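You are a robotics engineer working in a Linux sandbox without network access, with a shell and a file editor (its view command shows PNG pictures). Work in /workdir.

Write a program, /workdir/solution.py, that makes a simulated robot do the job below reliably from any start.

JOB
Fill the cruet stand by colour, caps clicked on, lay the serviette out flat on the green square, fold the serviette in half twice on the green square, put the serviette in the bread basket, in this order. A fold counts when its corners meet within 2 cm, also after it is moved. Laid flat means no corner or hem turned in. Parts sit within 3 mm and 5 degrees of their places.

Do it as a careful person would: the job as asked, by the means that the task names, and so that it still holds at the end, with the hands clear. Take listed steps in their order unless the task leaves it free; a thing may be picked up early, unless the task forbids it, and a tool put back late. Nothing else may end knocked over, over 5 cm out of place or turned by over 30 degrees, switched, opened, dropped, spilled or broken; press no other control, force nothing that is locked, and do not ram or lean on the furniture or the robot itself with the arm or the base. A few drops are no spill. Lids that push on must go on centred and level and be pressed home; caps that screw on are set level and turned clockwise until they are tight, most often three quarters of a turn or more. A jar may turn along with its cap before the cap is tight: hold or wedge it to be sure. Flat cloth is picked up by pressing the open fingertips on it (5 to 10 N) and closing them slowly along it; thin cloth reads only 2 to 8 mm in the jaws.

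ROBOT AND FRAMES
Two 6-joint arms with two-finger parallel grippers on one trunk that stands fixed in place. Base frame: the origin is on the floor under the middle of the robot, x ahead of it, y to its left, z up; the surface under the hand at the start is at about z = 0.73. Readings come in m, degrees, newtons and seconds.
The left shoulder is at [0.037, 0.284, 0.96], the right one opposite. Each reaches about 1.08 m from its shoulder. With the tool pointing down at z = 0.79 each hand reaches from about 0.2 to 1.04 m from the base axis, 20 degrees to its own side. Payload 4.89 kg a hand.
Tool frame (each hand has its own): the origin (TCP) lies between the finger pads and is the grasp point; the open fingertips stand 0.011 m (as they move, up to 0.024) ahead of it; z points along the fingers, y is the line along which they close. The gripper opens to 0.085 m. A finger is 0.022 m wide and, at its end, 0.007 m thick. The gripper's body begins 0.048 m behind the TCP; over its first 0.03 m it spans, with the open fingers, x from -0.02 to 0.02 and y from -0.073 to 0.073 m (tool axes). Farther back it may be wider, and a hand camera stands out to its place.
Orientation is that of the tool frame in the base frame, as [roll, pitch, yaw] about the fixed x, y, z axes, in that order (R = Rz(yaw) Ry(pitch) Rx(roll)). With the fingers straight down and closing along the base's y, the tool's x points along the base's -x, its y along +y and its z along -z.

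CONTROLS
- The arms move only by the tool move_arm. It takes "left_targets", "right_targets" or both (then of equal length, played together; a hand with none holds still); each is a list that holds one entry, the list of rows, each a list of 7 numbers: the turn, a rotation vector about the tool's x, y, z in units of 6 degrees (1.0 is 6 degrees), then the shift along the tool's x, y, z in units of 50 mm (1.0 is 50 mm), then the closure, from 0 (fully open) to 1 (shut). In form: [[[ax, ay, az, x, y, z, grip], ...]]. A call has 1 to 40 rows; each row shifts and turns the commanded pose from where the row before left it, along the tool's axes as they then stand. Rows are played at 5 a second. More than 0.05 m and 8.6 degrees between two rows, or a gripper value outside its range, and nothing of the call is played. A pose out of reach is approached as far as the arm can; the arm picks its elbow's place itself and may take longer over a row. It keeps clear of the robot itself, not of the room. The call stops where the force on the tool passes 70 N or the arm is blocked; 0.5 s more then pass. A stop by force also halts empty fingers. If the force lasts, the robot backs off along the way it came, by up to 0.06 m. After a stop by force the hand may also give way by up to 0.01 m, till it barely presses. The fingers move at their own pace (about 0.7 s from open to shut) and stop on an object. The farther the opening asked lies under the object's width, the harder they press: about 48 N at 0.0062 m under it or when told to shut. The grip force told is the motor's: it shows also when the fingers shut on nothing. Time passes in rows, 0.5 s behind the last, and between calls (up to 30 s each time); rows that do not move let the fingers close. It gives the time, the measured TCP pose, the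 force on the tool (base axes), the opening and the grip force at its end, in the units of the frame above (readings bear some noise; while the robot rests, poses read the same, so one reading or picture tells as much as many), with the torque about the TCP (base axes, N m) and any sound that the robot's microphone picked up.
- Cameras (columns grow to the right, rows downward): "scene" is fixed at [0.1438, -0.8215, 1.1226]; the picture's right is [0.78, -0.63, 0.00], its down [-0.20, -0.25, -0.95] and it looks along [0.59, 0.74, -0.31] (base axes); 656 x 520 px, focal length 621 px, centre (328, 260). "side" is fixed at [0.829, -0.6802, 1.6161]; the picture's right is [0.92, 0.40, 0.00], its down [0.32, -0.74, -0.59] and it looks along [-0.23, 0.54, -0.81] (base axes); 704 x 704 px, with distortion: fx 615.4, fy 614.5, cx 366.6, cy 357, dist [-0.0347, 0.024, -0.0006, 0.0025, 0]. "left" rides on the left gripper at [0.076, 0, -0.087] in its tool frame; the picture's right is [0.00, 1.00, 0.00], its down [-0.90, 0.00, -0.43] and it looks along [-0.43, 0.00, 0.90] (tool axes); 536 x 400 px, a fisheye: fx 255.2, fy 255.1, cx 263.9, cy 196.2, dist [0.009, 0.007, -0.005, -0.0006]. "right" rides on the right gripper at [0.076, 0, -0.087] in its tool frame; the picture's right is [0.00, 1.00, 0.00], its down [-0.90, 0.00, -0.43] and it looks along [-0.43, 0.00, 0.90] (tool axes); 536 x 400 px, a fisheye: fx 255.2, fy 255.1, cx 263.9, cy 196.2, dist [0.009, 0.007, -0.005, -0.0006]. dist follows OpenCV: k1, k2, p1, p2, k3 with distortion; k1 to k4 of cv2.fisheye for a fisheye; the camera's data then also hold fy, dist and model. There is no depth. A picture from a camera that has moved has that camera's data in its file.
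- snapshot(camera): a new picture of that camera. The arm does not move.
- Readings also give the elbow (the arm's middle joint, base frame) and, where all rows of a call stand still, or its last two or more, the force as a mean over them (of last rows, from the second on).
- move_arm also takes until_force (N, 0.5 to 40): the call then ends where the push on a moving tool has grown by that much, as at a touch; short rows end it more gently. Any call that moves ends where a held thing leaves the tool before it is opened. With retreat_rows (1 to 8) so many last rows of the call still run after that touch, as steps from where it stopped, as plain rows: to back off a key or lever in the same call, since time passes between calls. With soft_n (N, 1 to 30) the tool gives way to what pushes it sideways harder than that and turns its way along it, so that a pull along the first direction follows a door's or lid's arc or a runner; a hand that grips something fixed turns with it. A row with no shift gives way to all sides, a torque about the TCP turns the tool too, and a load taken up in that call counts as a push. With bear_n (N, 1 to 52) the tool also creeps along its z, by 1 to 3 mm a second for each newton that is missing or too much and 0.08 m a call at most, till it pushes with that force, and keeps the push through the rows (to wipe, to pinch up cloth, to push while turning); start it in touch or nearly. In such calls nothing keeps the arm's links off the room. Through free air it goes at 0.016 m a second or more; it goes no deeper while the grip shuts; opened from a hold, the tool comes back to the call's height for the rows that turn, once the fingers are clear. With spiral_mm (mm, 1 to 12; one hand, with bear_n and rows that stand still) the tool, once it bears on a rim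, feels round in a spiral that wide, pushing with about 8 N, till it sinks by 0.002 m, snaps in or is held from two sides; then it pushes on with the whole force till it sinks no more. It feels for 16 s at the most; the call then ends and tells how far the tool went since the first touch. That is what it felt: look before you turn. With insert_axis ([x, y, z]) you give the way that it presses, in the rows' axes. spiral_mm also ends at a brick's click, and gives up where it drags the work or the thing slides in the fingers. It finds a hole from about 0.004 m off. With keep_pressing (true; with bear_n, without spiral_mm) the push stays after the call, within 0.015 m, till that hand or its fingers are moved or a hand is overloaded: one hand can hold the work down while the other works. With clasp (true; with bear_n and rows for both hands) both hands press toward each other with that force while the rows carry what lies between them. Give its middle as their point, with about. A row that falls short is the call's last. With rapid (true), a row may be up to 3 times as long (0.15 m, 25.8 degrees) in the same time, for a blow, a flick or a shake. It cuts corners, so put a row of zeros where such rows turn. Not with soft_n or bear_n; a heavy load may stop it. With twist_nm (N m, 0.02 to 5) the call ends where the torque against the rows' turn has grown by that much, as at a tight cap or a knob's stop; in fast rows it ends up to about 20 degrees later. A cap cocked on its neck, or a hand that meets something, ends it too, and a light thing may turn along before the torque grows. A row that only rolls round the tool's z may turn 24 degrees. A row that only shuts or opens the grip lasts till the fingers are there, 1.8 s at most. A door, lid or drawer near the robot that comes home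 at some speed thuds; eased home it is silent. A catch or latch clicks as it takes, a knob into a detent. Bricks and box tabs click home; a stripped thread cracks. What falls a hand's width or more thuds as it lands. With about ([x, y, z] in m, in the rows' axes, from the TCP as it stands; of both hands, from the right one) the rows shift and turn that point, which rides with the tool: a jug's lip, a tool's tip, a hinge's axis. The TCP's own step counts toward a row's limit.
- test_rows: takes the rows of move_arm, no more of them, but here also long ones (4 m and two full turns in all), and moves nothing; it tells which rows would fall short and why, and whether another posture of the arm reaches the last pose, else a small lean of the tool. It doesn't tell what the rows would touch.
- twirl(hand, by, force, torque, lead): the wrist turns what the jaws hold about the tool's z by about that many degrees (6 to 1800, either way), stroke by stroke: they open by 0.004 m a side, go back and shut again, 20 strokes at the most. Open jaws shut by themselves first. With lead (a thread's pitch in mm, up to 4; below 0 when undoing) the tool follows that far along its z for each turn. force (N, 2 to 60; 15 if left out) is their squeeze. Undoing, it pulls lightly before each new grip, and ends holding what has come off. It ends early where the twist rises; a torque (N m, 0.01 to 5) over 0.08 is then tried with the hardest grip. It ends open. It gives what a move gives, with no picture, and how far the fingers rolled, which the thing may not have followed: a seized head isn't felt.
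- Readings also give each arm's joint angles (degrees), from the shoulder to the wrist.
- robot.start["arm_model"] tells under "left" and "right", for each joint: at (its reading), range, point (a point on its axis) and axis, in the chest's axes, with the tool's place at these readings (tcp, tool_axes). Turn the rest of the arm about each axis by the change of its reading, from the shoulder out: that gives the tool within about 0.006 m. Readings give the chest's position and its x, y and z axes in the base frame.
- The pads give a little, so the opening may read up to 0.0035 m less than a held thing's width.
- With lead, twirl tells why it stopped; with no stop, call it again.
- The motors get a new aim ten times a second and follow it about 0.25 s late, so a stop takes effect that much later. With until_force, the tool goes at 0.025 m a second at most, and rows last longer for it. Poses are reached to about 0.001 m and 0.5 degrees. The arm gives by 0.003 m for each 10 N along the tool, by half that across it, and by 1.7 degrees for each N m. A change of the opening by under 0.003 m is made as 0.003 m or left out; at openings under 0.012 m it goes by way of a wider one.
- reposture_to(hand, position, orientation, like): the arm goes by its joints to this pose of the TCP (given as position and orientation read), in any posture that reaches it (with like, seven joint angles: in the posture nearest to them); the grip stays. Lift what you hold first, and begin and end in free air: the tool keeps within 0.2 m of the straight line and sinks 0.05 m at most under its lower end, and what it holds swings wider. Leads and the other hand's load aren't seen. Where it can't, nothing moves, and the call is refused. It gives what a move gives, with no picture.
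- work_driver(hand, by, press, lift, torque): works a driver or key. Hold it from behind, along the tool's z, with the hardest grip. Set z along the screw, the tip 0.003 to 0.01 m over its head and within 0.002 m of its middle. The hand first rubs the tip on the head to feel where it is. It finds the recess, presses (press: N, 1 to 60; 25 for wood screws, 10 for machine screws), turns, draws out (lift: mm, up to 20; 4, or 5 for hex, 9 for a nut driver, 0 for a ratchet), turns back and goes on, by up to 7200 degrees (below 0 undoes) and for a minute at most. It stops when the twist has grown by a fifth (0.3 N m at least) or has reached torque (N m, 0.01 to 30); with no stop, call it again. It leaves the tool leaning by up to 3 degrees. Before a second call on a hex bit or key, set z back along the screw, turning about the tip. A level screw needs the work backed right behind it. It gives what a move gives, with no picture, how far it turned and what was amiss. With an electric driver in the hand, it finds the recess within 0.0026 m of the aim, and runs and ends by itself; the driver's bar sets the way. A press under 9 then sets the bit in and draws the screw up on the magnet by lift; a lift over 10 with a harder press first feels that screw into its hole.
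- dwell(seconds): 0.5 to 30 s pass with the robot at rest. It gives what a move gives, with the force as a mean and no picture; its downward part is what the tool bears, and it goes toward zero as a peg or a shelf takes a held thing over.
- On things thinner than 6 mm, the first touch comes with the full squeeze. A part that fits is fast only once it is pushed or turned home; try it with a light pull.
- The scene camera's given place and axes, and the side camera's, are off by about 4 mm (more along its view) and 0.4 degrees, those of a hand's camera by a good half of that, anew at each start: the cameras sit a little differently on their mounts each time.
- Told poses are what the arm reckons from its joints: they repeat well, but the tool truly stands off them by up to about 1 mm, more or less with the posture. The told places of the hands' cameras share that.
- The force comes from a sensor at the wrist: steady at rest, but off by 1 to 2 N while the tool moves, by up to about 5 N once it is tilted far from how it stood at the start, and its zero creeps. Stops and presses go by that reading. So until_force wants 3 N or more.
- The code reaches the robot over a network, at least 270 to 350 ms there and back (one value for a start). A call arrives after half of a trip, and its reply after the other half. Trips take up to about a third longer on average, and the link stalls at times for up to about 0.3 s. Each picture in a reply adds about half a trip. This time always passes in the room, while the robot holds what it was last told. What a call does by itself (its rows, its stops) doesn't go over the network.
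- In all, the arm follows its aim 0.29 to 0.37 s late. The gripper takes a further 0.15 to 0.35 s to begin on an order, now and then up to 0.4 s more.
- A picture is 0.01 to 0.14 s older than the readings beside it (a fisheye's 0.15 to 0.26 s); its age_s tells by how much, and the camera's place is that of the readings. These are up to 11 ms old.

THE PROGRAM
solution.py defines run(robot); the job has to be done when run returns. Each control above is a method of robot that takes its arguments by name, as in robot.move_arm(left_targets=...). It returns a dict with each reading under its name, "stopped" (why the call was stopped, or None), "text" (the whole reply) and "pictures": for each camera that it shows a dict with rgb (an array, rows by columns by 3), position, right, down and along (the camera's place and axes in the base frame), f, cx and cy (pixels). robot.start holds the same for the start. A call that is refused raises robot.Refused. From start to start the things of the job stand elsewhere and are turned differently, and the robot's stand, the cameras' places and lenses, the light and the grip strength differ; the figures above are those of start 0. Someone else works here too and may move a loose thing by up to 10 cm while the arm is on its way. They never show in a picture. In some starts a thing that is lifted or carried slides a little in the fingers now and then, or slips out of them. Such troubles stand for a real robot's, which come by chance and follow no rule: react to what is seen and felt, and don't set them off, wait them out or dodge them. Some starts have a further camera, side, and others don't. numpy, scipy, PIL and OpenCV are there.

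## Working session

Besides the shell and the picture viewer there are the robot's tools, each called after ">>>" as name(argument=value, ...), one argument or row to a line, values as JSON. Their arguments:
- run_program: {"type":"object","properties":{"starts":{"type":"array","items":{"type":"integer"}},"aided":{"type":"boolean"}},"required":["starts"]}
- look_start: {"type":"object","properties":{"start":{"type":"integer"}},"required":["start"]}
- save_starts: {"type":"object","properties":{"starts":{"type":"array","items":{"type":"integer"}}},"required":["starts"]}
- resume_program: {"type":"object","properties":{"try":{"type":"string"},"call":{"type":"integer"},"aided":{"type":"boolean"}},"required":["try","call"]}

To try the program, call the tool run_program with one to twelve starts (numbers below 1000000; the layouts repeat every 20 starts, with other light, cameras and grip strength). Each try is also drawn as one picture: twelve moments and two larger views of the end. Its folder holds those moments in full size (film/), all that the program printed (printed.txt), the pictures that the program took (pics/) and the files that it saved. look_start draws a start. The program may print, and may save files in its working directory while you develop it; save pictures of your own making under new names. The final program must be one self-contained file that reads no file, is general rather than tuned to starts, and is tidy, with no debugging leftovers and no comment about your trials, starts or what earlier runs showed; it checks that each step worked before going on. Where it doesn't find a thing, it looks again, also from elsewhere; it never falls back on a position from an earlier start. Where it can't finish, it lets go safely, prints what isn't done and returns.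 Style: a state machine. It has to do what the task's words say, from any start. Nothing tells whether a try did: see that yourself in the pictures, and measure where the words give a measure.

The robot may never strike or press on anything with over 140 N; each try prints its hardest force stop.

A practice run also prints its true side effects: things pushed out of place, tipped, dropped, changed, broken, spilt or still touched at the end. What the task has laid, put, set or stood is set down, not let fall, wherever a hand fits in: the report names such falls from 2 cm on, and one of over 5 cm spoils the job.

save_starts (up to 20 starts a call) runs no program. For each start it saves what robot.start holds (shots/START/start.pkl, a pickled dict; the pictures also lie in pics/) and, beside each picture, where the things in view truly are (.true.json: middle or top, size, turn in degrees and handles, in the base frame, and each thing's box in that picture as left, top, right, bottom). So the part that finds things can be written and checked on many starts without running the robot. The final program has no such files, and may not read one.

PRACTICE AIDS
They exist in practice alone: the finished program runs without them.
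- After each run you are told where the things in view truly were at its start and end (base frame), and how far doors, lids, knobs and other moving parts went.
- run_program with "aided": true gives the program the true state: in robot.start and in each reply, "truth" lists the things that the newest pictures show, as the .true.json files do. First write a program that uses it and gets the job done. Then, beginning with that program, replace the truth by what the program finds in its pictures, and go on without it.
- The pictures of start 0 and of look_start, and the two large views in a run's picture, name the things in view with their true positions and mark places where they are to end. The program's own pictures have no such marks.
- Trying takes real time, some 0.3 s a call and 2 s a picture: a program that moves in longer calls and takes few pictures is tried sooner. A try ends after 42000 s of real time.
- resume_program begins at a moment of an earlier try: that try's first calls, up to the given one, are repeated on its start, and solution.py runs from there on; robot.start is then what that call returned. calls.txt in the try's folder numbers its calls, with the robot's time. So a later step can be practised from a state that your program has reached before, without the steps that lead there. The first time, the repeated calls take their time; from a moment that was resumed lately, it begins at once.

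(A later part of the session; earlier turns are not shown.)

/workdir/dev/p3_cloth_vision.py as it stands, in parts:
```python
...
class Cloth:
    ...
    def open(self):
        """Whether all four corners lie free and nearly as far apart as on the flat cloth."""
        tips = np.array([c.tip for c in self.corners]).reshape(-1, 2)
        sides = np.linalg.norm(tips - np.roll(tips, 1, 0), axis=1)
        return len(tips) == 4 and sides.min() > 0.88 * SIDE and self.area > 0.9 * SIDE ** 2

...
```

>>> run_program(
  starts=[220,221,222,223,224,225,226,227,228,229,230,231],
)

```text
start 220: the program ran to its end; ended at 1077 s after 489 calls; force stops 0; side effects: none; picture: runs/050_start220/film.png
truly, at the start (base frame, m): cruet stand middle [0.687, -0.315, 0.742], turned -85.0 degrees; oil cruet middle [0.572, -0.446, 0.78], turned 171.0 degrees; vinegar cruet middle [0.581, -0.212, 0.78], turned -50.0 degrees; salt cruet middle [0.6, -0.296, 0.757], turned -78.0 degrees; pepper cruet middle [0.602, -0.362, 0.757], turned -83.0 degrees; oil cap middle [0.52, -0.246, 0.739], turned -112.0 degrees; vinegar cap middle [0.54, -0.332, 0.739], turned -131.0 degrees; salt cap middle [0.514, -0.39, 0.739], turned 83.0 degrees; pepper cap middle [0.551, -0.1, 0.739], turned 47.0 degrees; serviette middle [0.697, 0.045, 0.748], its own corners [[0.68, 0.114, 0.731], [0.627, 0.055, 0.731], [0.745, -0.075, 0.731], [0.783, 0.071, 0.731]], 28% lying open; green square top [0.7, 0.35, 0.73], turned -90.0 degrees; basket top [0.853, -0.32, 0.734], turned -90.0 degrees; bread basket middle [0.853, -0.32, 0.75], turned -90.0 degrees
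truly, at the end (base frame, m): cruet stand middle [0.688, -0.314, 0.742], turned -85.0 degrees; oil cruet middle [0.68, -0.221, 0.788], turned 171.0 degrees; vinegar cruet middle [0.686, -0.287, 0.788], turned -54.0 degrees; salt cruet middle [0.692, -0.35, 0.765], turned -113.0 degrees; pepper cruet middle [0.698, -0.41, 0.765], turned -88.0 degrees; oil cap middle [0.68, -0.221, 0.838], turned 155.0 degrees; vinegar cap middle [0.686, -0.287, 0.838], turned 156.0 degrees; salt cap middle [0.692, -0.35, 0.793], turned 78.0 degrees; pepper cap middle [0.698, -0.41, 0.793], turned 38.0 degrees; serviette middle [0.857, -0.311, 0.739], its own corners [[0.823, -0.401, 0.737], [0.819, -0.402, 0.736], [0.819, -0.402, 0.735], [0.825, -0.403, 0.736]], 25% lying open; green square top [0.7, 0.35, 0.73], turned -90.0 degrees; basket top [0.853, -0.32, 0.734], turned -90.0 degrees
Done: the stand is filled and the folded serviette lies in the basket.

start 221: the program ran to its end; ended at 355 s after 103 calls; force stops 0; side effects: none; picture: runs/050_start221/film.png
truly, at the start (base frame, m): cruet stand middle [0.681, -0.388, 0.742], turned -97.0 degrees; oil cruet middle [0.595, -0.475, 0.78], turned -90.0 degrees; vinegar cruet middle [0.588, -0.243, 0.78], turned -90.0 degrees; salt cruet middle [0.552, -0.298, 0.757], turned -91.0 degrees; pepper cruet middle [0.595, -0.4, 0.757], turned -90.0 degrees; oil cap middle [0.534, -0.352, 0.739], turned 7.0 degrees; vinegar cap middle [0.521, -0.442, 0.739], turned 92.0 degrees; salt cap middle [0.537, -0.5, 0.739], turned 41.0 degrees; pepper cap middle [0.515, -0.108, 0.739], turned -87.0 degrees; serviette middle [0.671, -0.053, 0.746], its own corners [[0.674, 0.008, 0.73], [0.61, -0.048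, 0.731], [0.665, -0.182, 0.731], [0.75, -0.067, 0.731]], 31% lying open; green square top [0.7, 0.3, 0.73], turned -90.0 degrees; basket top [0.853, -0.37, 0.734], turned -90.0 degrees
truly, at the end (base frame, m): cruet stand middle [0.68, -0.387, 0.742], turned -100.0 degrees; oil cruet middle [0.695, -0.296, 0.788], turned -90.0 degrees; vinegar cruet middle [0.684, -0.362, 0.788], turned -87.0 degrees; salt cruet middle [0.567, -0.265, 0.747], turned -46.0 degrees; pepper cruet middle [0.595, -0.4, 0.757], turned -90.0 degrees; oil cap middle [0.534, -0.352, 0.739], turned 7.0 degrees; vinegar cap middle [0.521, -0.442, 0.739], turned 92.0 degrees; salt cap middle [0.537, -0.5, 0.739], turned 41.0 degrees; pepper cap middle [0.515, -0.108, 0.739], turned -87.0 degrees; serviette middle [0.671, -0.053, 0.746], its own corners [[0.674, 0.008, 0.73], [0.61, -0.048, 0.731], [0.665, -0.182, 0.731], [0.75, -0.067, 0.731]], 31% lying open; green square top [0.7, 0.3, 0.73], turned -90.0 degrees; basket top [0.853, -0.37, 0.734], turned -90.0 degrees
Stopped, as the salt cruet is not to be seen on the table. Not done: the salt cruet is not in its place; the pepper cruet is not in its place; the oil cap is not in its place; the vinegar cap is not in its place; the salt cap is not in its place; the pepper cap is not in its place; the serviette is not laid flat on the green square; the serviette is not folded once; the serviette is not folded twice; the serviette is not in the basket.

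start 222: the program ran to its end; ended at 863 s after 373 calls; force stops 0; side effects: none; picture: runs/050_start222/film.png
truly, at the start (base frame, m): cruet stand middle [0.695, -0.538, 0.742], turned -92.0 degrees; oil cruet middle [0.563, -0.619, 0.78], turned 42.0 degrees; vinegar cruet middle [0.61, -0.413, 0.78], turned -91.0 degrees; salt cruet middle [0.603, -0.481, 0.757], turned -111.0 degrees; pepper cruet middle [0.555, -0.543, 0.757], turned 14.0 degrees; oil cap middle [0.612, -0.537, 0.739], turned -120.0 degrees; vinegar cap middle [0.542, -0.388, 0.739], turned -100.0 degrees; salt cap middle [0.499, -0.615, 0.739], turned -14.0 degrees; pepper cap middle [0.516, -0.312, 0.739], turned 167.0 degrees; serviette middle [0.698, -0.195, 0.746], its own corners [[0.699, -0.14, 0.733], [0.633, -0.184, 0.731], [0.689, -0.316, 0.731], [0.784, -0.161, 0.731]], 32% lying open; green square top [0.7, 0.15, 0.73], turned -90.0 degrees; basket top [0.853, -0.52, 0.734], turned -90.0 degrees
truly, at the end (base frame, m): cruet stand middle [0.696, -0.538, 0.742], turned -92.0 degrees; oil cruet middle [0.699, -0.446, 0.788], turned 40.0 degrees; vinegar cruet middle [0.698, -0.512, 0.788], turned -99.0 degrees; salt cruet middle [0.695, -0.575, 0.765], turned -123.0 degrees; pepper cruet middle [0.694, -0.634, 0.765], turned 37.0 degrees; oil cap middle [0.699, -0.446, 0.838], turned 13.0 degrees; vinegar cap middle [0.698, -0.512, 0.838], turned -105.0 degrees; salt cap middle [0.695, -0.575, 0.793], turned -16.0 degrees; pepper cap middle [0.694, -0.634, 0.793], turned 163.0 degrees; serviette middle [0.866, -0.516, 0.74], its own corners [[0.821, -0.607, 0.736], [0.824, -0.606, 0.737], [0.821, -0.601, 0.74], [0.822, -0.601, 0.735]],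 25% lying open; green square top [0.7, 0.15, 0.73], turned -90.0 degrees; basket top [0.853, -0.52, 0.734], turned -90.0 degrees
Done: the stand is filled and the folded serviette lies in the basket.

start 223: the program ran to its end; ended at 799 s after 370 calls; force stops 2, the hardest at 70 N; side effects: none; picture: runs/050_start223/film.png
truly, at the start (base frame, m): cruet stand middle [0.596, -0.388, 0.742], turned -87.0 degrees; oil cruet middle [0.493, -0.487, 0.78], turned -100.0 degrees; vinegar cruet middle [0.462, -0.246, 0.78], turned -96.0 degrees; salt cruet middle [0.508, -0.314, 0.757], turned -64.0 degrees; pepper cruet middle [0.473, -0.406, 0.757], turned 138.0 degrees; oil cap middle [0.451, -0.324, 0.739], turned -31.0 degrees; vinegar cap middle [0.397, -0.378, 0.739], turned 156.0 degrees; salt cap middle [0.422, -0.468, 0.739], turned 154.0 degrees; pepper cap middle [0.456, -0.158, 0.739], turned -132.0 degrees; serviette middle [0.564, -0.033, 0.746], its own corners [[0.553, 0.028, 0.731], [0.49, -0.031, 0.731], [0.534, -0.18, 0.731], [0.688, -0.049, 0.731]], 37% lying open; green square top [0.6, 0.3, 0.73], turned -90.0 degrees; basket top [0.753, -0.37, 0.734], turned -90.0 degrees; bread basket middle [0.753, -0.37, 0.75], turned -90.0 degrees
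truly, at the end (base frame, m): cruet stand middle [0.598, -0.387, 0.742], turned -87.0 degrees; oil cruet middle [0.593, -0.294, 0.788], turned -96.0 degrees; vinegar cruet middle [0.597, -0.36, 0.788], turned -93.0 degrees; salt cruet middle [0.601, -0.423, 0.765], turned -110.0 degrees; pepper cruet middle [0.605, -0.483, 0.765], turned 141.0 degrees; oil cap middle [0.593, -0.294, 0.838], turned 160.0 degrees; vinegar cap middle [0.597, -0.36, 0.838], turned 160.0 degrees; salt cap middle [0.601, -0.423, 0.793], turned 108.0 degrees; pepper cap middle [0.605, -0.483, 0.793], turned -108.0 degrees; serviette middle [0.721, 0.251, 0.731], its own corners [[0.92, 0.194, 0.731], [0.771, 0.447, 0.734], [0.519, 0.309, 0.731], [0.662, 0.07, 0.731]], 97% lying open; green square top [0.6, 0.3, 0.73], turned -90.0 degrees; basket top [0.753, -0.37, 0.734], turned -90.0 degrees; bread basket middle [0.753, -0.37, 0.75], turned -90.0 degrees
Stopped, as the serviette lies where it can't be dragged. Not done: the serviette is not laid flat on the green square; the serviette is not folded once; the serviette is not folded twice; the serviette is not in the basket.

start 224: the program ran to its end; ended at 882 s after 391 calls; force stops 0; side effects: none; picture: runs/050_start224/film.png
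truly, at the start (base frame, m): cruet stand middle [0.59, -0.396, 0.742], turned 84.0 degrees; oil cruet middle [0.478, -0.477, 0.78], turned -74.0 degrees; vinegar cruet middle [0.465, -0.205, 0.78], turned -88.0 degrees; salt cruet middle [0.505, -0.348, 0.757], turned -90.0 degrees; pepper cruet middle [0.461, -0.405, 0.757], turned -81.0 degrees; oil cap middle [0.492, -0.282, 0.739], turned -63.0 degrees; vinegar cap middle [0.416, -0.305, 0.739], turned 122.0 degrees; salt cap middle [0.414, -0.464, 0.739], turned -101.0 degrees; pepper cap middle [0.448, -0.147, 0.739], turned 120.0 degrees; serviette middle [0.513, -0.049, 0.746], its own corners [[0.515, 0.013, 0.73], [0.445, -0.024, 0.731], [0.518, -0.181, 0.731], [0.615, -0.102, 0.731]], 30% lying open; green square top [0.6, 0.3, 0.73], turned -90.0 degrees; basket top [0.753, -0.37, 0.734], turned -90.0 degrees; bread basket middle [0.753, -0.37, 0.75], turned -90.0 degrees; teal t-shirt middle [0.982, 0.022, 0.752], its own corners (two of the hem, then the upper outer ends) [[1.024, 0.002, 0.731], [0.989, 0.036, 0.752], [1.066, -0.045, 0.733], [1.014, 0.096, 0.731]], the middle of its top edge [0.882, -0.056, 0.734], 24% lying open
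truly, at the end (base frame, m): cruet stand middle [0.591, -0.396, 0.742], turned 83.0 degrees; oil cruet middle [0.581, -0.489, 0.788], turned -71.0 degrees; vinegar cruet middle [0.589, -0.423, 0.788], turned -64.0 degrees; salt cruet middle [0.596, -0.361, 0.765], turned -66.0 degrees; pepper cruet middle [0.603, -0.301, 0.765], turned -61.0 degrees; oil cap middle [0.581, -0.489, 0.838], turned -61.0 degrees; vinegar cap middle [0.589, -0.423, 0.838], turned 116.0 degrees; salt cap middle [0.596, -0.361, 0.793], turned -18.0 degrees; pepper cap middle [0.603, -0.301, 0.793], turned 122.0 degrees; serviette middle [0.758, -0.359, 0.739], its own corners [[0.718, -0.452, 0.738], [0.714, -0.451, 0.739], [0.718, -0.45, 0.737], [0.727, -0.445, 0.736]], 26% lying open; green square top [0.6, 0.3, 0.73], turned -90.0 degrees; basket top [0.753, -0.37, 0.734], turned -90.0 degrees; bread basket middle [0.753, -0.37, 0.75], turned -90.0 degrees
Done: the stand is filled and the folded serviette lies in the basket.

start 225: the program ran to its end; ended at 1248 s after 533 calls; force stops 0; side effects: none; picture: runs/050_start225/film.png
truly, at the start (base frame, m): cruet stand middle [0.704, -0.418, 0.742], turned 90.0 degrees; oil cruet middle [0.601, -0.533, 0.78], turned -145.0 degrees; vinegar cruet middle [0.518, -0.257, 0.78], turned -96.0 degrees; salt cruet middle [0.612, -0.398, 0.757], turned -97.0 degrees; pepper cruet middle [0.622, -0.463, 0.757], turned -69.0 degrees; oil cap middle [0.493, -0.369, 0.739], turned -6.0 degrees; vinegar cap middle [0.553, -0.431, 0.739], turned 85.0 degrees; salt cap middle [0.51, -0.543, 0.739], turned 179.0 degrees; pepper cap middle [0.567, -0.322, 0.739], turned 170.0 degrees; serviette middle [0.655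, -0.082, 0.746], its own corners [[0.639, -0.023, 0.731], [0.591, -0.089, 0.731], [0.684, -0.202, 0.731], [0.78, -0.088, 0.731]], 31% lying open; green square top [0.7, 0.25, 0.73], turned -90.0 degrees; basket top [0.853, -0.42, 0.734], turned -90.0 degrees; bread basket middle [0.853, -0.42, 0.75], turned -90.0 degrees
truly, at the end (base frame, m): cruet stand middle [0.705, -0.419, 0.742], turned 89.0 degrees; oil cruet middle [0.704, -0.512, 0.788], turned -148.0 degrees; vinegar cruet middle [0.705, -0.446, 0.788], turned -95.0 degrees; salt cruet middle [0.706, -0.383, 0.765], turned -76.0 degrees; pepper cruet middle [0.708, -0.323, 0.765], turned 10.0 degrees; oil cap middle [0.704, -0.512, 0.838], turned -7.0 degrees; vinegar cap middle [0.705, -0.446, 0.838], turned 145.0 degrees; salt cap middle [0.706, -0.383, 0.793], turned 177.0 degrees; pepper cap middle [0.708, -0.323, 0.793], turned 168.0 degrees; serviette middle [0.858, -0.412, 0.74], its own corners [[0.826, -0.504, 0.735], [0.822, -0.502, 0.746], [0.824, -0.504, 0.739], [0.82, -0.501, 0.739]], 25% lying open; green square top [0.7, 0.25, 0.73], turned -90.0 degrees; basket top [0.853, -0.42, 0.734], turned -90.0 degrees
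Done: the stand is filled and the folded serviette lies in the basket.

start 226: the program ran to its end; ended at 597 s after 293 calls; force stops 0; side effects: none; picture: runs/050_start226/film.png
truly, at the start (base frame, m): cruet stand middle [0.595, -0.428, 0.742], turned -93.0 degrees; oil cruet middle [0.502, -0.518, 0.78], turned 84.0 degrees; vinegar cruet middle [0.5, -0.297, 0.78], turned -91.0 degrees; salt cruet middle [0.506, -0.378, 0.757], turned 110.0 degrees; pepper cruet middle [0.482, -0.454, 0.757], turned -108.0 degrees; oil cap middle [0.45, -0.362, 0.739], turned -65.0 degrees; vinegar cap middle [0.4, -0.486, 0.739], turned 48.0 degrees; salt cap middle [0.392, -0.54, 0.739], turned -14.0 degrees; pepper cap middle [0.446, -0.202, 0.739], turned 38.0 degrees; serviette middle [0.571, -0.112, 0.746], its own corners [[0.562, -0.04, 0.73], [0.495, -0.11, 0.731], [0.567, -0.246, 0.731], [0.692, -0.115, 0.731]], 34% lying open; green square top [0.6, 0.25, 0.73], turned -90.0 degrees; basket top [0.753, -0.428, 0.734], turned -91.0 degrees; bread basket middle [0.753, -0.428, 0.75], turned -91.0 degrees
truly, at the end (base frame, m): cruet stand middle [0.596, -0.428, 0.742], turned -93.0 degrees; oil cruet middle [0.601, -0.335, 0.788], turned 81.0 degrees; vinegar cruet middle [0.598, -0.401, 0.788], turned -93.0 degrees; salt cruet middle [0.595, -0.465, 0.765], turned 56.0 degrees; pepper cruet middle [0.592, -0.525, 0.765], turned -111.0 degrees; oil cap middle [0.601, -0.335, 0.838], turned -67.0 degrees; vinegar cap middle [0.598, -0.401, 0.838], turned 46.0 degrees; salt cap middle [0.595, -0.465, 0.793], turned -17.0 degrees; pepper cap middle [0.592, -0.525, 0.793], turned 33.0 degrees; serviette middle [0.498, 0.269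, 0.731], its own corners [[0.644, 0.201, 0.735], [0.352, 0.197, 0.727], [0.353, 0.192, 0.723], [0.646, 0.203, 0.731]], 50% lying open; green square top [0.6, 0.25, 0.73], turned -90.0 degrees; basket top [0.753, -0.428, 0.734], turned -91.0 degrees; bread basket middle [0.753, -0.428, 0.75], turned -91.0 degrees
Stopped, as the serviette is not to be seen. Not done: the serviette is not folded twice; the serviette is not in the basket.

start 227: the program ran to its end; ended at 738 s after 329 calls; force stops 0; side effects: none; picture: runs/050_start227/film.png
truly, at the start (base frame, m): cruet stand middle [0.699, -0.435, 0.742], turned -90.0 degrees; oil cruet middle [0.58, -0.533, 0.78], turned -82.0 degrees; vinegar cruet middle [0.6, -0.296, 0.78], turned -90.0 degrees; salt cruet middle [0.596, -0.36, 0.757], turned 22.0 degrees; pepper cruet middle [0.549, -0.432, 0.757], turned -109.0 degrees; oil cap middle [0.514, -0.29, 0.739], turned -108.0 degrees; vinegar cap middle [0.532, -0.374, 0.739], turned -35.0 degrees; salt cap middle [0.502, -0.526, 0.739], turned 5.0 degrees; pepper cap middle [0.532, -0.212, 0.739], turned -137.0 degrees; serviette middle [0.677, -0.117, 0.745], its own corners [[0.668, -0.062, 0.73], [0.601, -0.103, 0.731], [0.68, -0.248, 0.731], [0.766, -0.118, 0.731]], 33% lying open; green square top [0.7, 0.25, 0.73], turned -90.0 degrees; basket top [0.853, -0.42, 0.734], turned -90.0 degrees; bread basket middle [0.853, -0.42, 0.75], turned -90.0 degrees
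truly, at the end (base frame, m): cruet stand middle [0.7, -0.435, 0.742], turned -89.0 degrees; oil cruet middle [0.699, -0.342, 0.788], turned -81.0 degrees; vinegar cruet middle [0.7, -0.408, 0.788], turned -89.0 degrees; salt cruet middle [0.701, -0.471, 0.765], turned 24.0 degrees; pepper cruet middle [0.701, -0.532, 0.765], turned -109.0 degrees; oil cap middle [0.699, -0.342, 0.838], turned -158.0 degrees; vinegar cap middle [0.7, -0.408, 0.838], turned -35.0 degrees; salt cap middle [0.701, -0.471, 0.793], turned 7.0 degrees; pepper cap middle [0.701, -0.532, 0.793], turned -137.0 degrees; serviette middle [0.857, -0.407, 0.741], its own corners [[0.819, -0.497, 0.735], [0.817, -0.494, 0.735], [0.829, -0.498, 0.736], [0.825, -0.493, 0.739]], 25% lying open; green square top [0.7, 0.25, 0.73], turned -90.0 degrees; basket top [0.853, -0.42, 0.734], turned -90.0 degrees
Done: the stand is filled and the folded serviette lies in the basket.

start 228: the program ran to its end; ended at 648 s after 302 calls; force stops 0; side effects: none; picture: runs/050_start228/film.png
truly, at the start (base frame, m): cruet stand middle [0.601, -0.344, 0.742], turned -89.0 degrees; oil cruet middle [0.52, -0.473, 0.78], turned -5.0 degrees; vinegar cruet middle [0.448, -0.131, 0.78], turned -106.0 degrees; salt cruet middle [0.507, -0.303, 0.757], turned -130.0 degrees; pepper cruet middle [0.511, -0.383, 0.757], turned -70.0 degrees; oil cap middle [0.446, -0.274, 0.739], turned -153.0 degrees; vinegar cap middle [0.456, -0.394, 0.739], turned 27.0 degrees; salt cap middle [0.45, -0.468, 0.739], turned 65.0 degrees; pepper cap middle [0.462, -0.213, 0.739], turned 8.0 degrees; serviette middle [0.583, -0.019, 0.747], its own corners [[0.57, 0.045, 0.731], [0.509, -0.019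, 0.731], [0.59, -0.156, 0.731], [0.668, 0.002, 0.731]], 30% lying open; green square top [0.6, 0.3, 0.73], turned -90.0 degrees; basket top [0.753, -0.37, 0.734], turned -90.0 degrees; bread basket middle [0.753, -0.37, 0.75], turned -90.0 degrees
truly, at the end (base frame, m): cruet stand middle [0.602, -0.344, 0.742], turned -89.0 degrees; oil cruet middle [0.601, -0.251, 0.788], turned -5.0 degrees; vinegar cruet middle [0.602, -0.316, 0.788], turned -104.0 degrees; salt cruet middle [0.604, -0.38, 0.765], turned -149.0 degrees; pepper cruet middle [0.605, -0.44, 0.765], turned -98.0 degrees; oil cap middle [0.601, -0.251, 0.838], turned -171.0 degrees; vinegar cap middle [0.602, -0.316, 0.838], turned 28.0 degrees; salt cap middle [0.604, -0.38, 0.793], turned 66.0 degrees; pepper cap middle [0.605, -0.44, 0.793], turned 10.0 degrees; serviette middle [0.747, -0.368, 0.737], its own corners [[0.693, -0.454, 0.737], [0.698, -0.453, 0.737], [0.693, -0.447, 0.74], [0.691, -0.452, 0.735]], 26% lying open; green square top [0.6, 0.3, 0.73], turned -90.0 degrees; basket top [0.753, -0.37, 0.734], turned -90.0 degrees; bread basket middle [0.753, -0.37, 0.75], turned -90.0 degrees
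Done: the stand is filled and the folded serviette lies in the basket.

start 229: the program ran to its end; ended at 798 s after 350 calls; force stops 0; side effects: none; picture: runs/050_start229/film.png
truly, at the start (base frame, m): cruet stand middle [0.641, -0.483, 0.742], turned -86.0 degrees; oil cruet middle [0.525, -0.561, 0.78], turned 3.0 degrees; vinegar cruet middle [0.475, -0.365, 0.78], turned -98.0 degrees; salt cruet middle [0.538, -0.411, 0.757], turned -69.0 degrees; pepper cruet middle [0.519, -0.501, 0.757], turned 1.0 degrees; oil cap middle [0.471, -0.433, 0.739], turned 88.0 degrees; vinegar cap middle [0.454, -0.481, 0.739], turned 148.0 degrees; salt cap middle [0.443, -0.551, 0.739], turned 54.0 degrees; pepper cap middle [0.503, -0.189, 0.739], turned 16.0 degrees; serviette middle [0.629, -0.142, 0.746], its own corners [[0.628, -0.068, 0.731], [0.547, -0.124, 0.731], [0.613, -0.278, 0.731], [0.719, -0.163, 0.731]], 35% lying open; green square top [0.65, 0.2, 0.73], turned -90.0 degrees; basket top [0.803, -0.47, 0.734], turned -90.0 degrees; bread basket middle [0.803, -0.47, 0.75], turned -90.0 degrees
truly, at the end (base frame, m): cruet stand middle [0.642, -0.483, 0.742], turned -86.0 degrees; oil cruet middle [0.636, -0.391, 0.788], turned 12.0 degrees; vinegar cruet middle [0.641, -0.456, 0.788], turned -95.0 degrees; salt cruet middle [0.645, -0.52, 0.765], turned -89.0 degrees; pepper cruet middle [0.649, -0.579, 0.765], turned 5.0 degrees; oil cap middle [0.636, -0.391, 0.838], turned -58.0 degrees; vinegar cap middle [0.641, -0.456, 0.838], turned 32.0 degrees; salt cap middle [0.645, -0.52, 0.793], turned 8.0 degrees; pepper cap middle [0.649, -0.579, 0.793], turned 20.0 degrees; serviette middle [0.808, -0.464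, 0.739], its own corners [[0.773, -0.553, 0.739], [0.768, -0.552, 0.738], [0.775, -0.557, 0.735], [0.772, -0.554, 0.738]], 25% lying open; green square top [0.65, 0.2, 0.73], turned -90.0 degrees; basket top [0.803, -0.47, 0.734], turned -90.0 degrees
Done: the stand is filled and the folded serviette lies in the basket.

start 230: the program ran to its end; ended at 707 s after 298 calls; force stops 0; side effects: none; picture: runs/050_start230/film.png
truly, at the start (base frame, m): cruet stand middle [0.702, -0.417, 0.742], turned -90.0 degrees; oil cruet middle [0.612, -0.517, 0.78], turned 85.0 degrees; vinegar cruet middle [0.557, -0.21, 0.78], turned -101.0 degrees; salt cruet middle [0.605, -0.306, 0.757], turned -139.0 degrees; pepper cruet middle [0.634, -0.409, 0.757], turned -93.0 degrees; oil cap middle [0.575, -0.392, 0.739], turned 124.0 degrees; vinegar cap middle [0.568, -0.454, 0.739], turned -59.0 degrees; salt cap middle [0.493, -0.503, 0.739], turned -33.0 degrees; pepper cap middle [0.518, -0.327, 0.739], turned -32.0 degrees; serviette middle [0.666, -0.072, 0.746], its own corners [[0.638, 0.02, 0.731], [0.585, -0.064, 0.733], [0.69, -0.204, 0.731], [0.784, -0.048, 0.731]], 35% lying open; green square top [0.7, 0.25, 0.73], turned -90.0 degrees; basket top [0.852, -0.43, 0.734], turned -90.0 degrees; bread basket middle [0.852, -0.43, 0.75], turned -90.0 degrees
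truly, at the end (base frame, m): cruet stand middle [0.703, -0.416, 0.742], turned -90.0 degrees; oil cruet middle [0.703, -0.323, 0.788], turned 89.0 degrees; vinegar cruet middle [0.703, -0.39, 0.788], turned -100.0 degrees; salt cruet middle [0.704, -0.452, 0.765], turned -158.0 degrees; pepper cruet middle [0.704, -0.513, 0.765], turned 175.0 degrees; oil cap middle [0.703, -0.323, 0.838], turned 124.0 degrees; vinegar cap middle [0.703, -0.39, 0.838], turned -58.0 degrees; salt cap middle [0.704, -0.452, 0.793], turned -32.0 degrees; pepper cap middle [0.704, -0.513, 0.793], turned -31.0 degrees; serviette middle [0.851, -0.423, 0.737], its own corners [[0.796, -0.506, 0.736], [0.795, -0.507, 0.737], [0.793, -0.503, 0.739], [0.797, -0.505, 0.735]], 26% lying open; green square top [0.7, 0.25, 0.73], turned -90.0 degrees; basket top [0.852, -0.43, 0.734], turned -90.0 degrees
Done: the stand is filled and the folded serviette lies in the basket.

start 231: the program ran to its end; ended at 821 s after 365 calls; force stops 0; side effects: none; picture: runs/050_start231/film.png
truly, at the start (base frame, m): cruet stand middle [0.643, -0.407, 0.742], turned -87.0 degrees; oil cruet middle [0.552, -0.533, 0.78], turned -95.0 degrees; vinegar cruet middle [0.521, -0.27, 0.78], turned -99.0 degrees; salt cruet middle [0.554, -0.371, 0.757], turned -70.0 degrees; pepper cruet middle [0.557, -0.461, 0.757], turned -64.0 degrees; oil cap middle [0.466, -0.241, 0.739], turned 70.0 degrees; vinegar cap middle [0.446, -0.474, 0.739], turned 153.0 degrees; salt cap middle [0.489, -0.529, 0.739], turned 94.0 degrees; pepper cap middle [0.471, -0.13, 0.739], turned -13.0 degrees; serviette middle [0.633, -0.05, 0.747], its own corners [[0.621, 0.008, 0.731], [0.556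, -0.048, 0.731], [0.635, -0.19, 0.731], [0.741, -0.041, 0.731]], 31% lying open; green square top [0.65, 0.25, 0.73], turned -90.0 degrees; basket top [0.803, -0.42, 0.734], turned -90.0 degrees
truly, at the end (base frame, m): cruet stand middle [0.644, -0.407, 0.742], turned -87.0 degrees; oil cruet middle [0.64, -0.314, 0.788], turned -95.0 degrees; vinegar cruet middle [0.643, -0.379, 0.788], turned -96.0 degrees; salt cruet middle [0.646, -0.443, 0.765], turned -99.0 degrees; pepper cruet middle [0.649, -0.503, 0.765], turned -62.0 degrees; oil cap middle [0.64, -0.314, 0.838], turned 14.0 degrees; vinegar cap middle [0.643, -0.379, 0.838], turned 156.0 degrees; salt cap middle [0.646, -0.443, 0.793], turned 94.0 degrees; pepper cap middle [0.649, -0.503, 0.793], turned -10.0 degrees; serviette middle [0.792, -0.414, 0.737], its own corners [[0.738, -0.497, 0.737], [0.747, -0.501, 0.737], [0.742, -0.496, 0.738], [0.738, -0.498, 0.735]], 27% lying open; green square top [0.65, 0.25, 0.73], turned -90.0 degrees; basket top [0.803, -0.42, 0.734], turned -90.0 degrees
Done: the stand is filled and the folded serviette lies in the basket.
```

```bash
cd /workdir; ls runs/050_start221 runs/050_start221/pics | head -80; cat runs/050_start221/calls.txt | cut -c1-220 | tail -60
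```

```text
runs/050_start221:
calls.txt
film
film.png
pics
printed.txt
solution.py

runs/050_start221/pics:
000_left.json
000_left.png
000_right.json
000_right.png
000_scene.json
000_scene.png
000_side.json
000_side.png
004_left.json
004_left.png
006_left.json
006_left.png
009_left.json
009_left.png
011_left.json
011_left.png
014_left.json
014_left.png
025_right.json
025_right.png
027_right.json
027_right.png
030_right.json
030_right.png
032_right.json
032_right.png
035_right.json
035_right.png
038_right.json
038_right.png
040_right.json
040_right.png
043_right.json
043_right.png
046_right.json
046_right.png
049_right.json
049_right.png
054_right.json
054_right.png
056_right.json
056_right.png
064_right.json
064_right.png
069_right.json
069_right.png
071_right.json
071_right.png
080_right.json
080_right.png
089_right.json
089_right.png
091_right.json
091_right.png
093_right.json
093_right.png
096_right.json
096_right.png
098_right.json
098_right.png
100_right.json
100_right.png
103_right.json
103_right.png
105_right.json
105_right.png
108_right.json
108_right.png
111_right.json
111_right.png
114_right.json
44 130.9 s move_arm
45 132.5 s move_arm
46 134.1 s move_arm
47 136.4 s move_arm
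48 136.7 s snapshot
49 140.8 s move_arm
50 143.3 s move_arm
51 145.6 s move_arm
52 145.9 s snapshot
53 148.7 s move_arm
54 149.0 s snapshot
55 151.1 s move_arm
56 153.4 s move_arm
57 172.1 s move_arm
58 174.1 s move_arm
59 175.8 s move_arm
60 178.5 s move_arm
61 178.9 s snapshot
62 181.9 s move_arm
63 184.5 s move_arm
64 187.5 s move_arm
65 189.3 s move_arm
66 190.8 s move_arm
67 195.1 s move_arm
68 195.5 s snapshot
69 198.4 s move_arm
70 198.7 s snapshot
71 205.0 s move_arm
72 205.3 s snapshot
73 209.5 s move_arm
74 209.9 s snapshot
75 214.1 s move_arm
76 214.4 s snapshot
77 219.3 s move_arm
78 219.7 s snapshot
79 222.3 s move_arm
80 222.6 s snapshot
81 225.2 s move_arm
82 225.5 s snapshot
83 237.2 s move_arm
84 237.5 s snapshot
85 254.6 s move_arm
86 254.9 s snapshot
87 274.2 s move_arm
88 274.6 s snapshot
89 296.8 s move_arm
90 297.1 s snapshot
91 327.7 s move_arm
92 328.0 s snapshot
93 332.2 s move_arm
94 332.6 s snapshot
95 337.0 s move_arm
96 337.3 s snapshot
97 341.5 s move_arm
98 341.9 s snapshot
99 346.1 s move_arm
100 346.4 s snapshot
101 350.6 s move_arm
102 350.9 s snapshot
103 354.4 s move_arm
```

View /workdir/runs/050_start221/film.png

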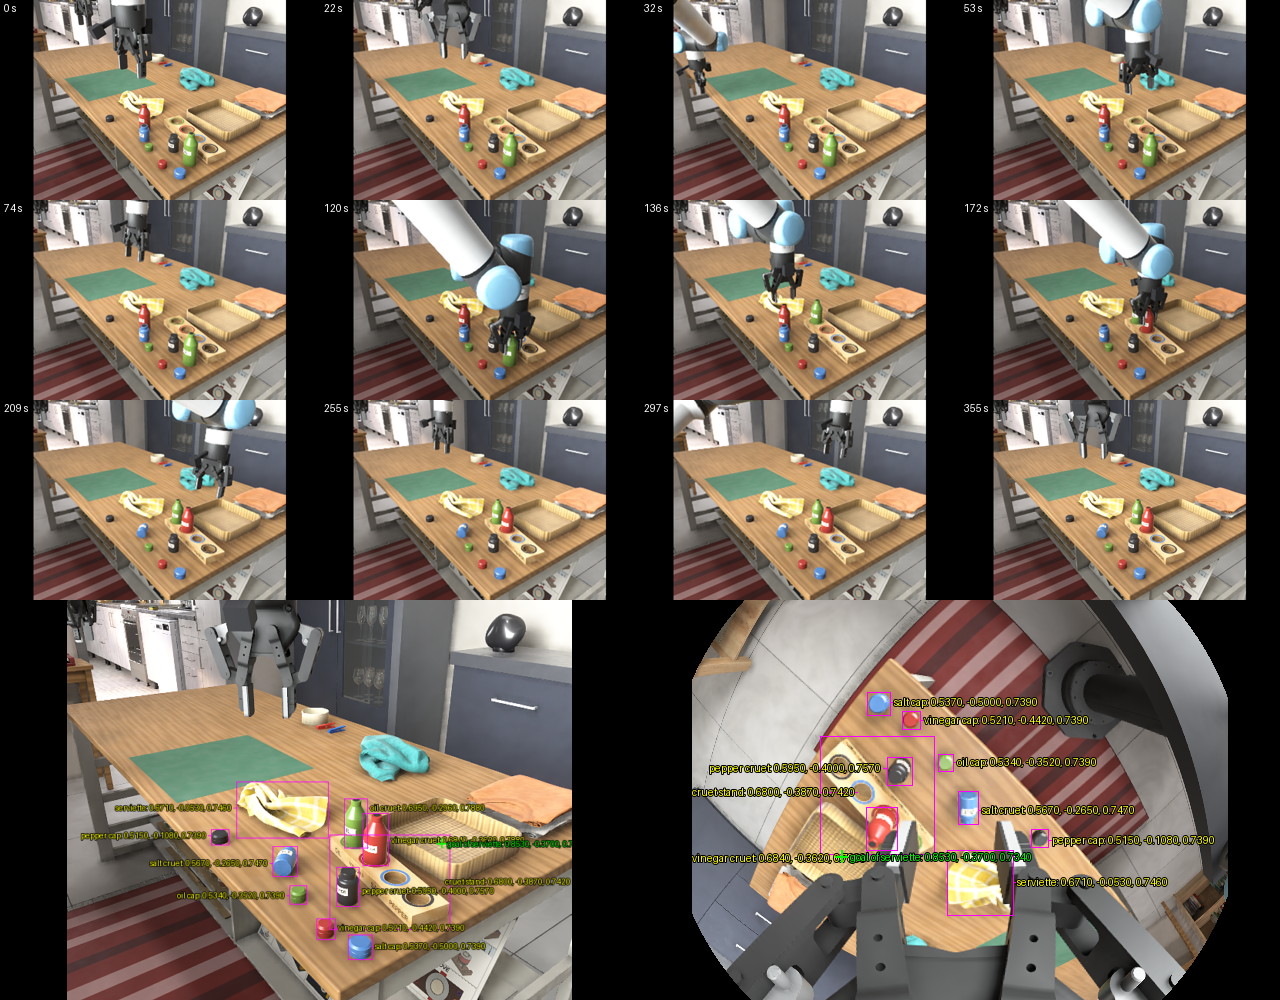

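```bash
cd /workdir; ls runs/050_start221/pics | grep png | tail -22 | tr '\n' ' '; python - <<'E'
from PIL import Image
import glob
fs=sorted(glob.glob('runs/050_start221/pics/*right.png'))[-18:]
W=Image.new('RGB',(536*4,300*5))
for i,f in enumerate(fs):
    im=Image.open(f).convert('RGB').crop((0,0,536,300))
    from PIL import ImageDraw
    ImageDraw.Draw(im).text((3,3),f[-14:],fill=(255,255,0))
    W.paste(im,(536*(i%4),300*(i//4)))
W.save('/tmp/a.png')
E
cat runs/050_start221/pics/114_right.json
```

```text
064_right.png 069_right.png 071_right.png 080_right.png 089_right.png 091_right.png 093_right.png 096_right.png 098_right.png 100_right.png 103_right.png 105_right.png 108_right.png 111_right.png 114_right.png 117_right.png 120_right.png 122_right.png 124_right.png 126_right.png 129_right.png 131_right.png {"position": [0.77, -0.0731, 1.0589], "right": [0.0026, 0.9999, 0.0116], "down": [0.9383, -0.0065, 0.3458], "along": [0.3458, 0.01, -0.9383], "f": 255.2, "cx": 263.9, "cy": 196.2, "fy": 255.1, "dist": [0.009, 0.007, -0.005, -0.0006], "model": "fisheye", "age_s": 0.167}
```

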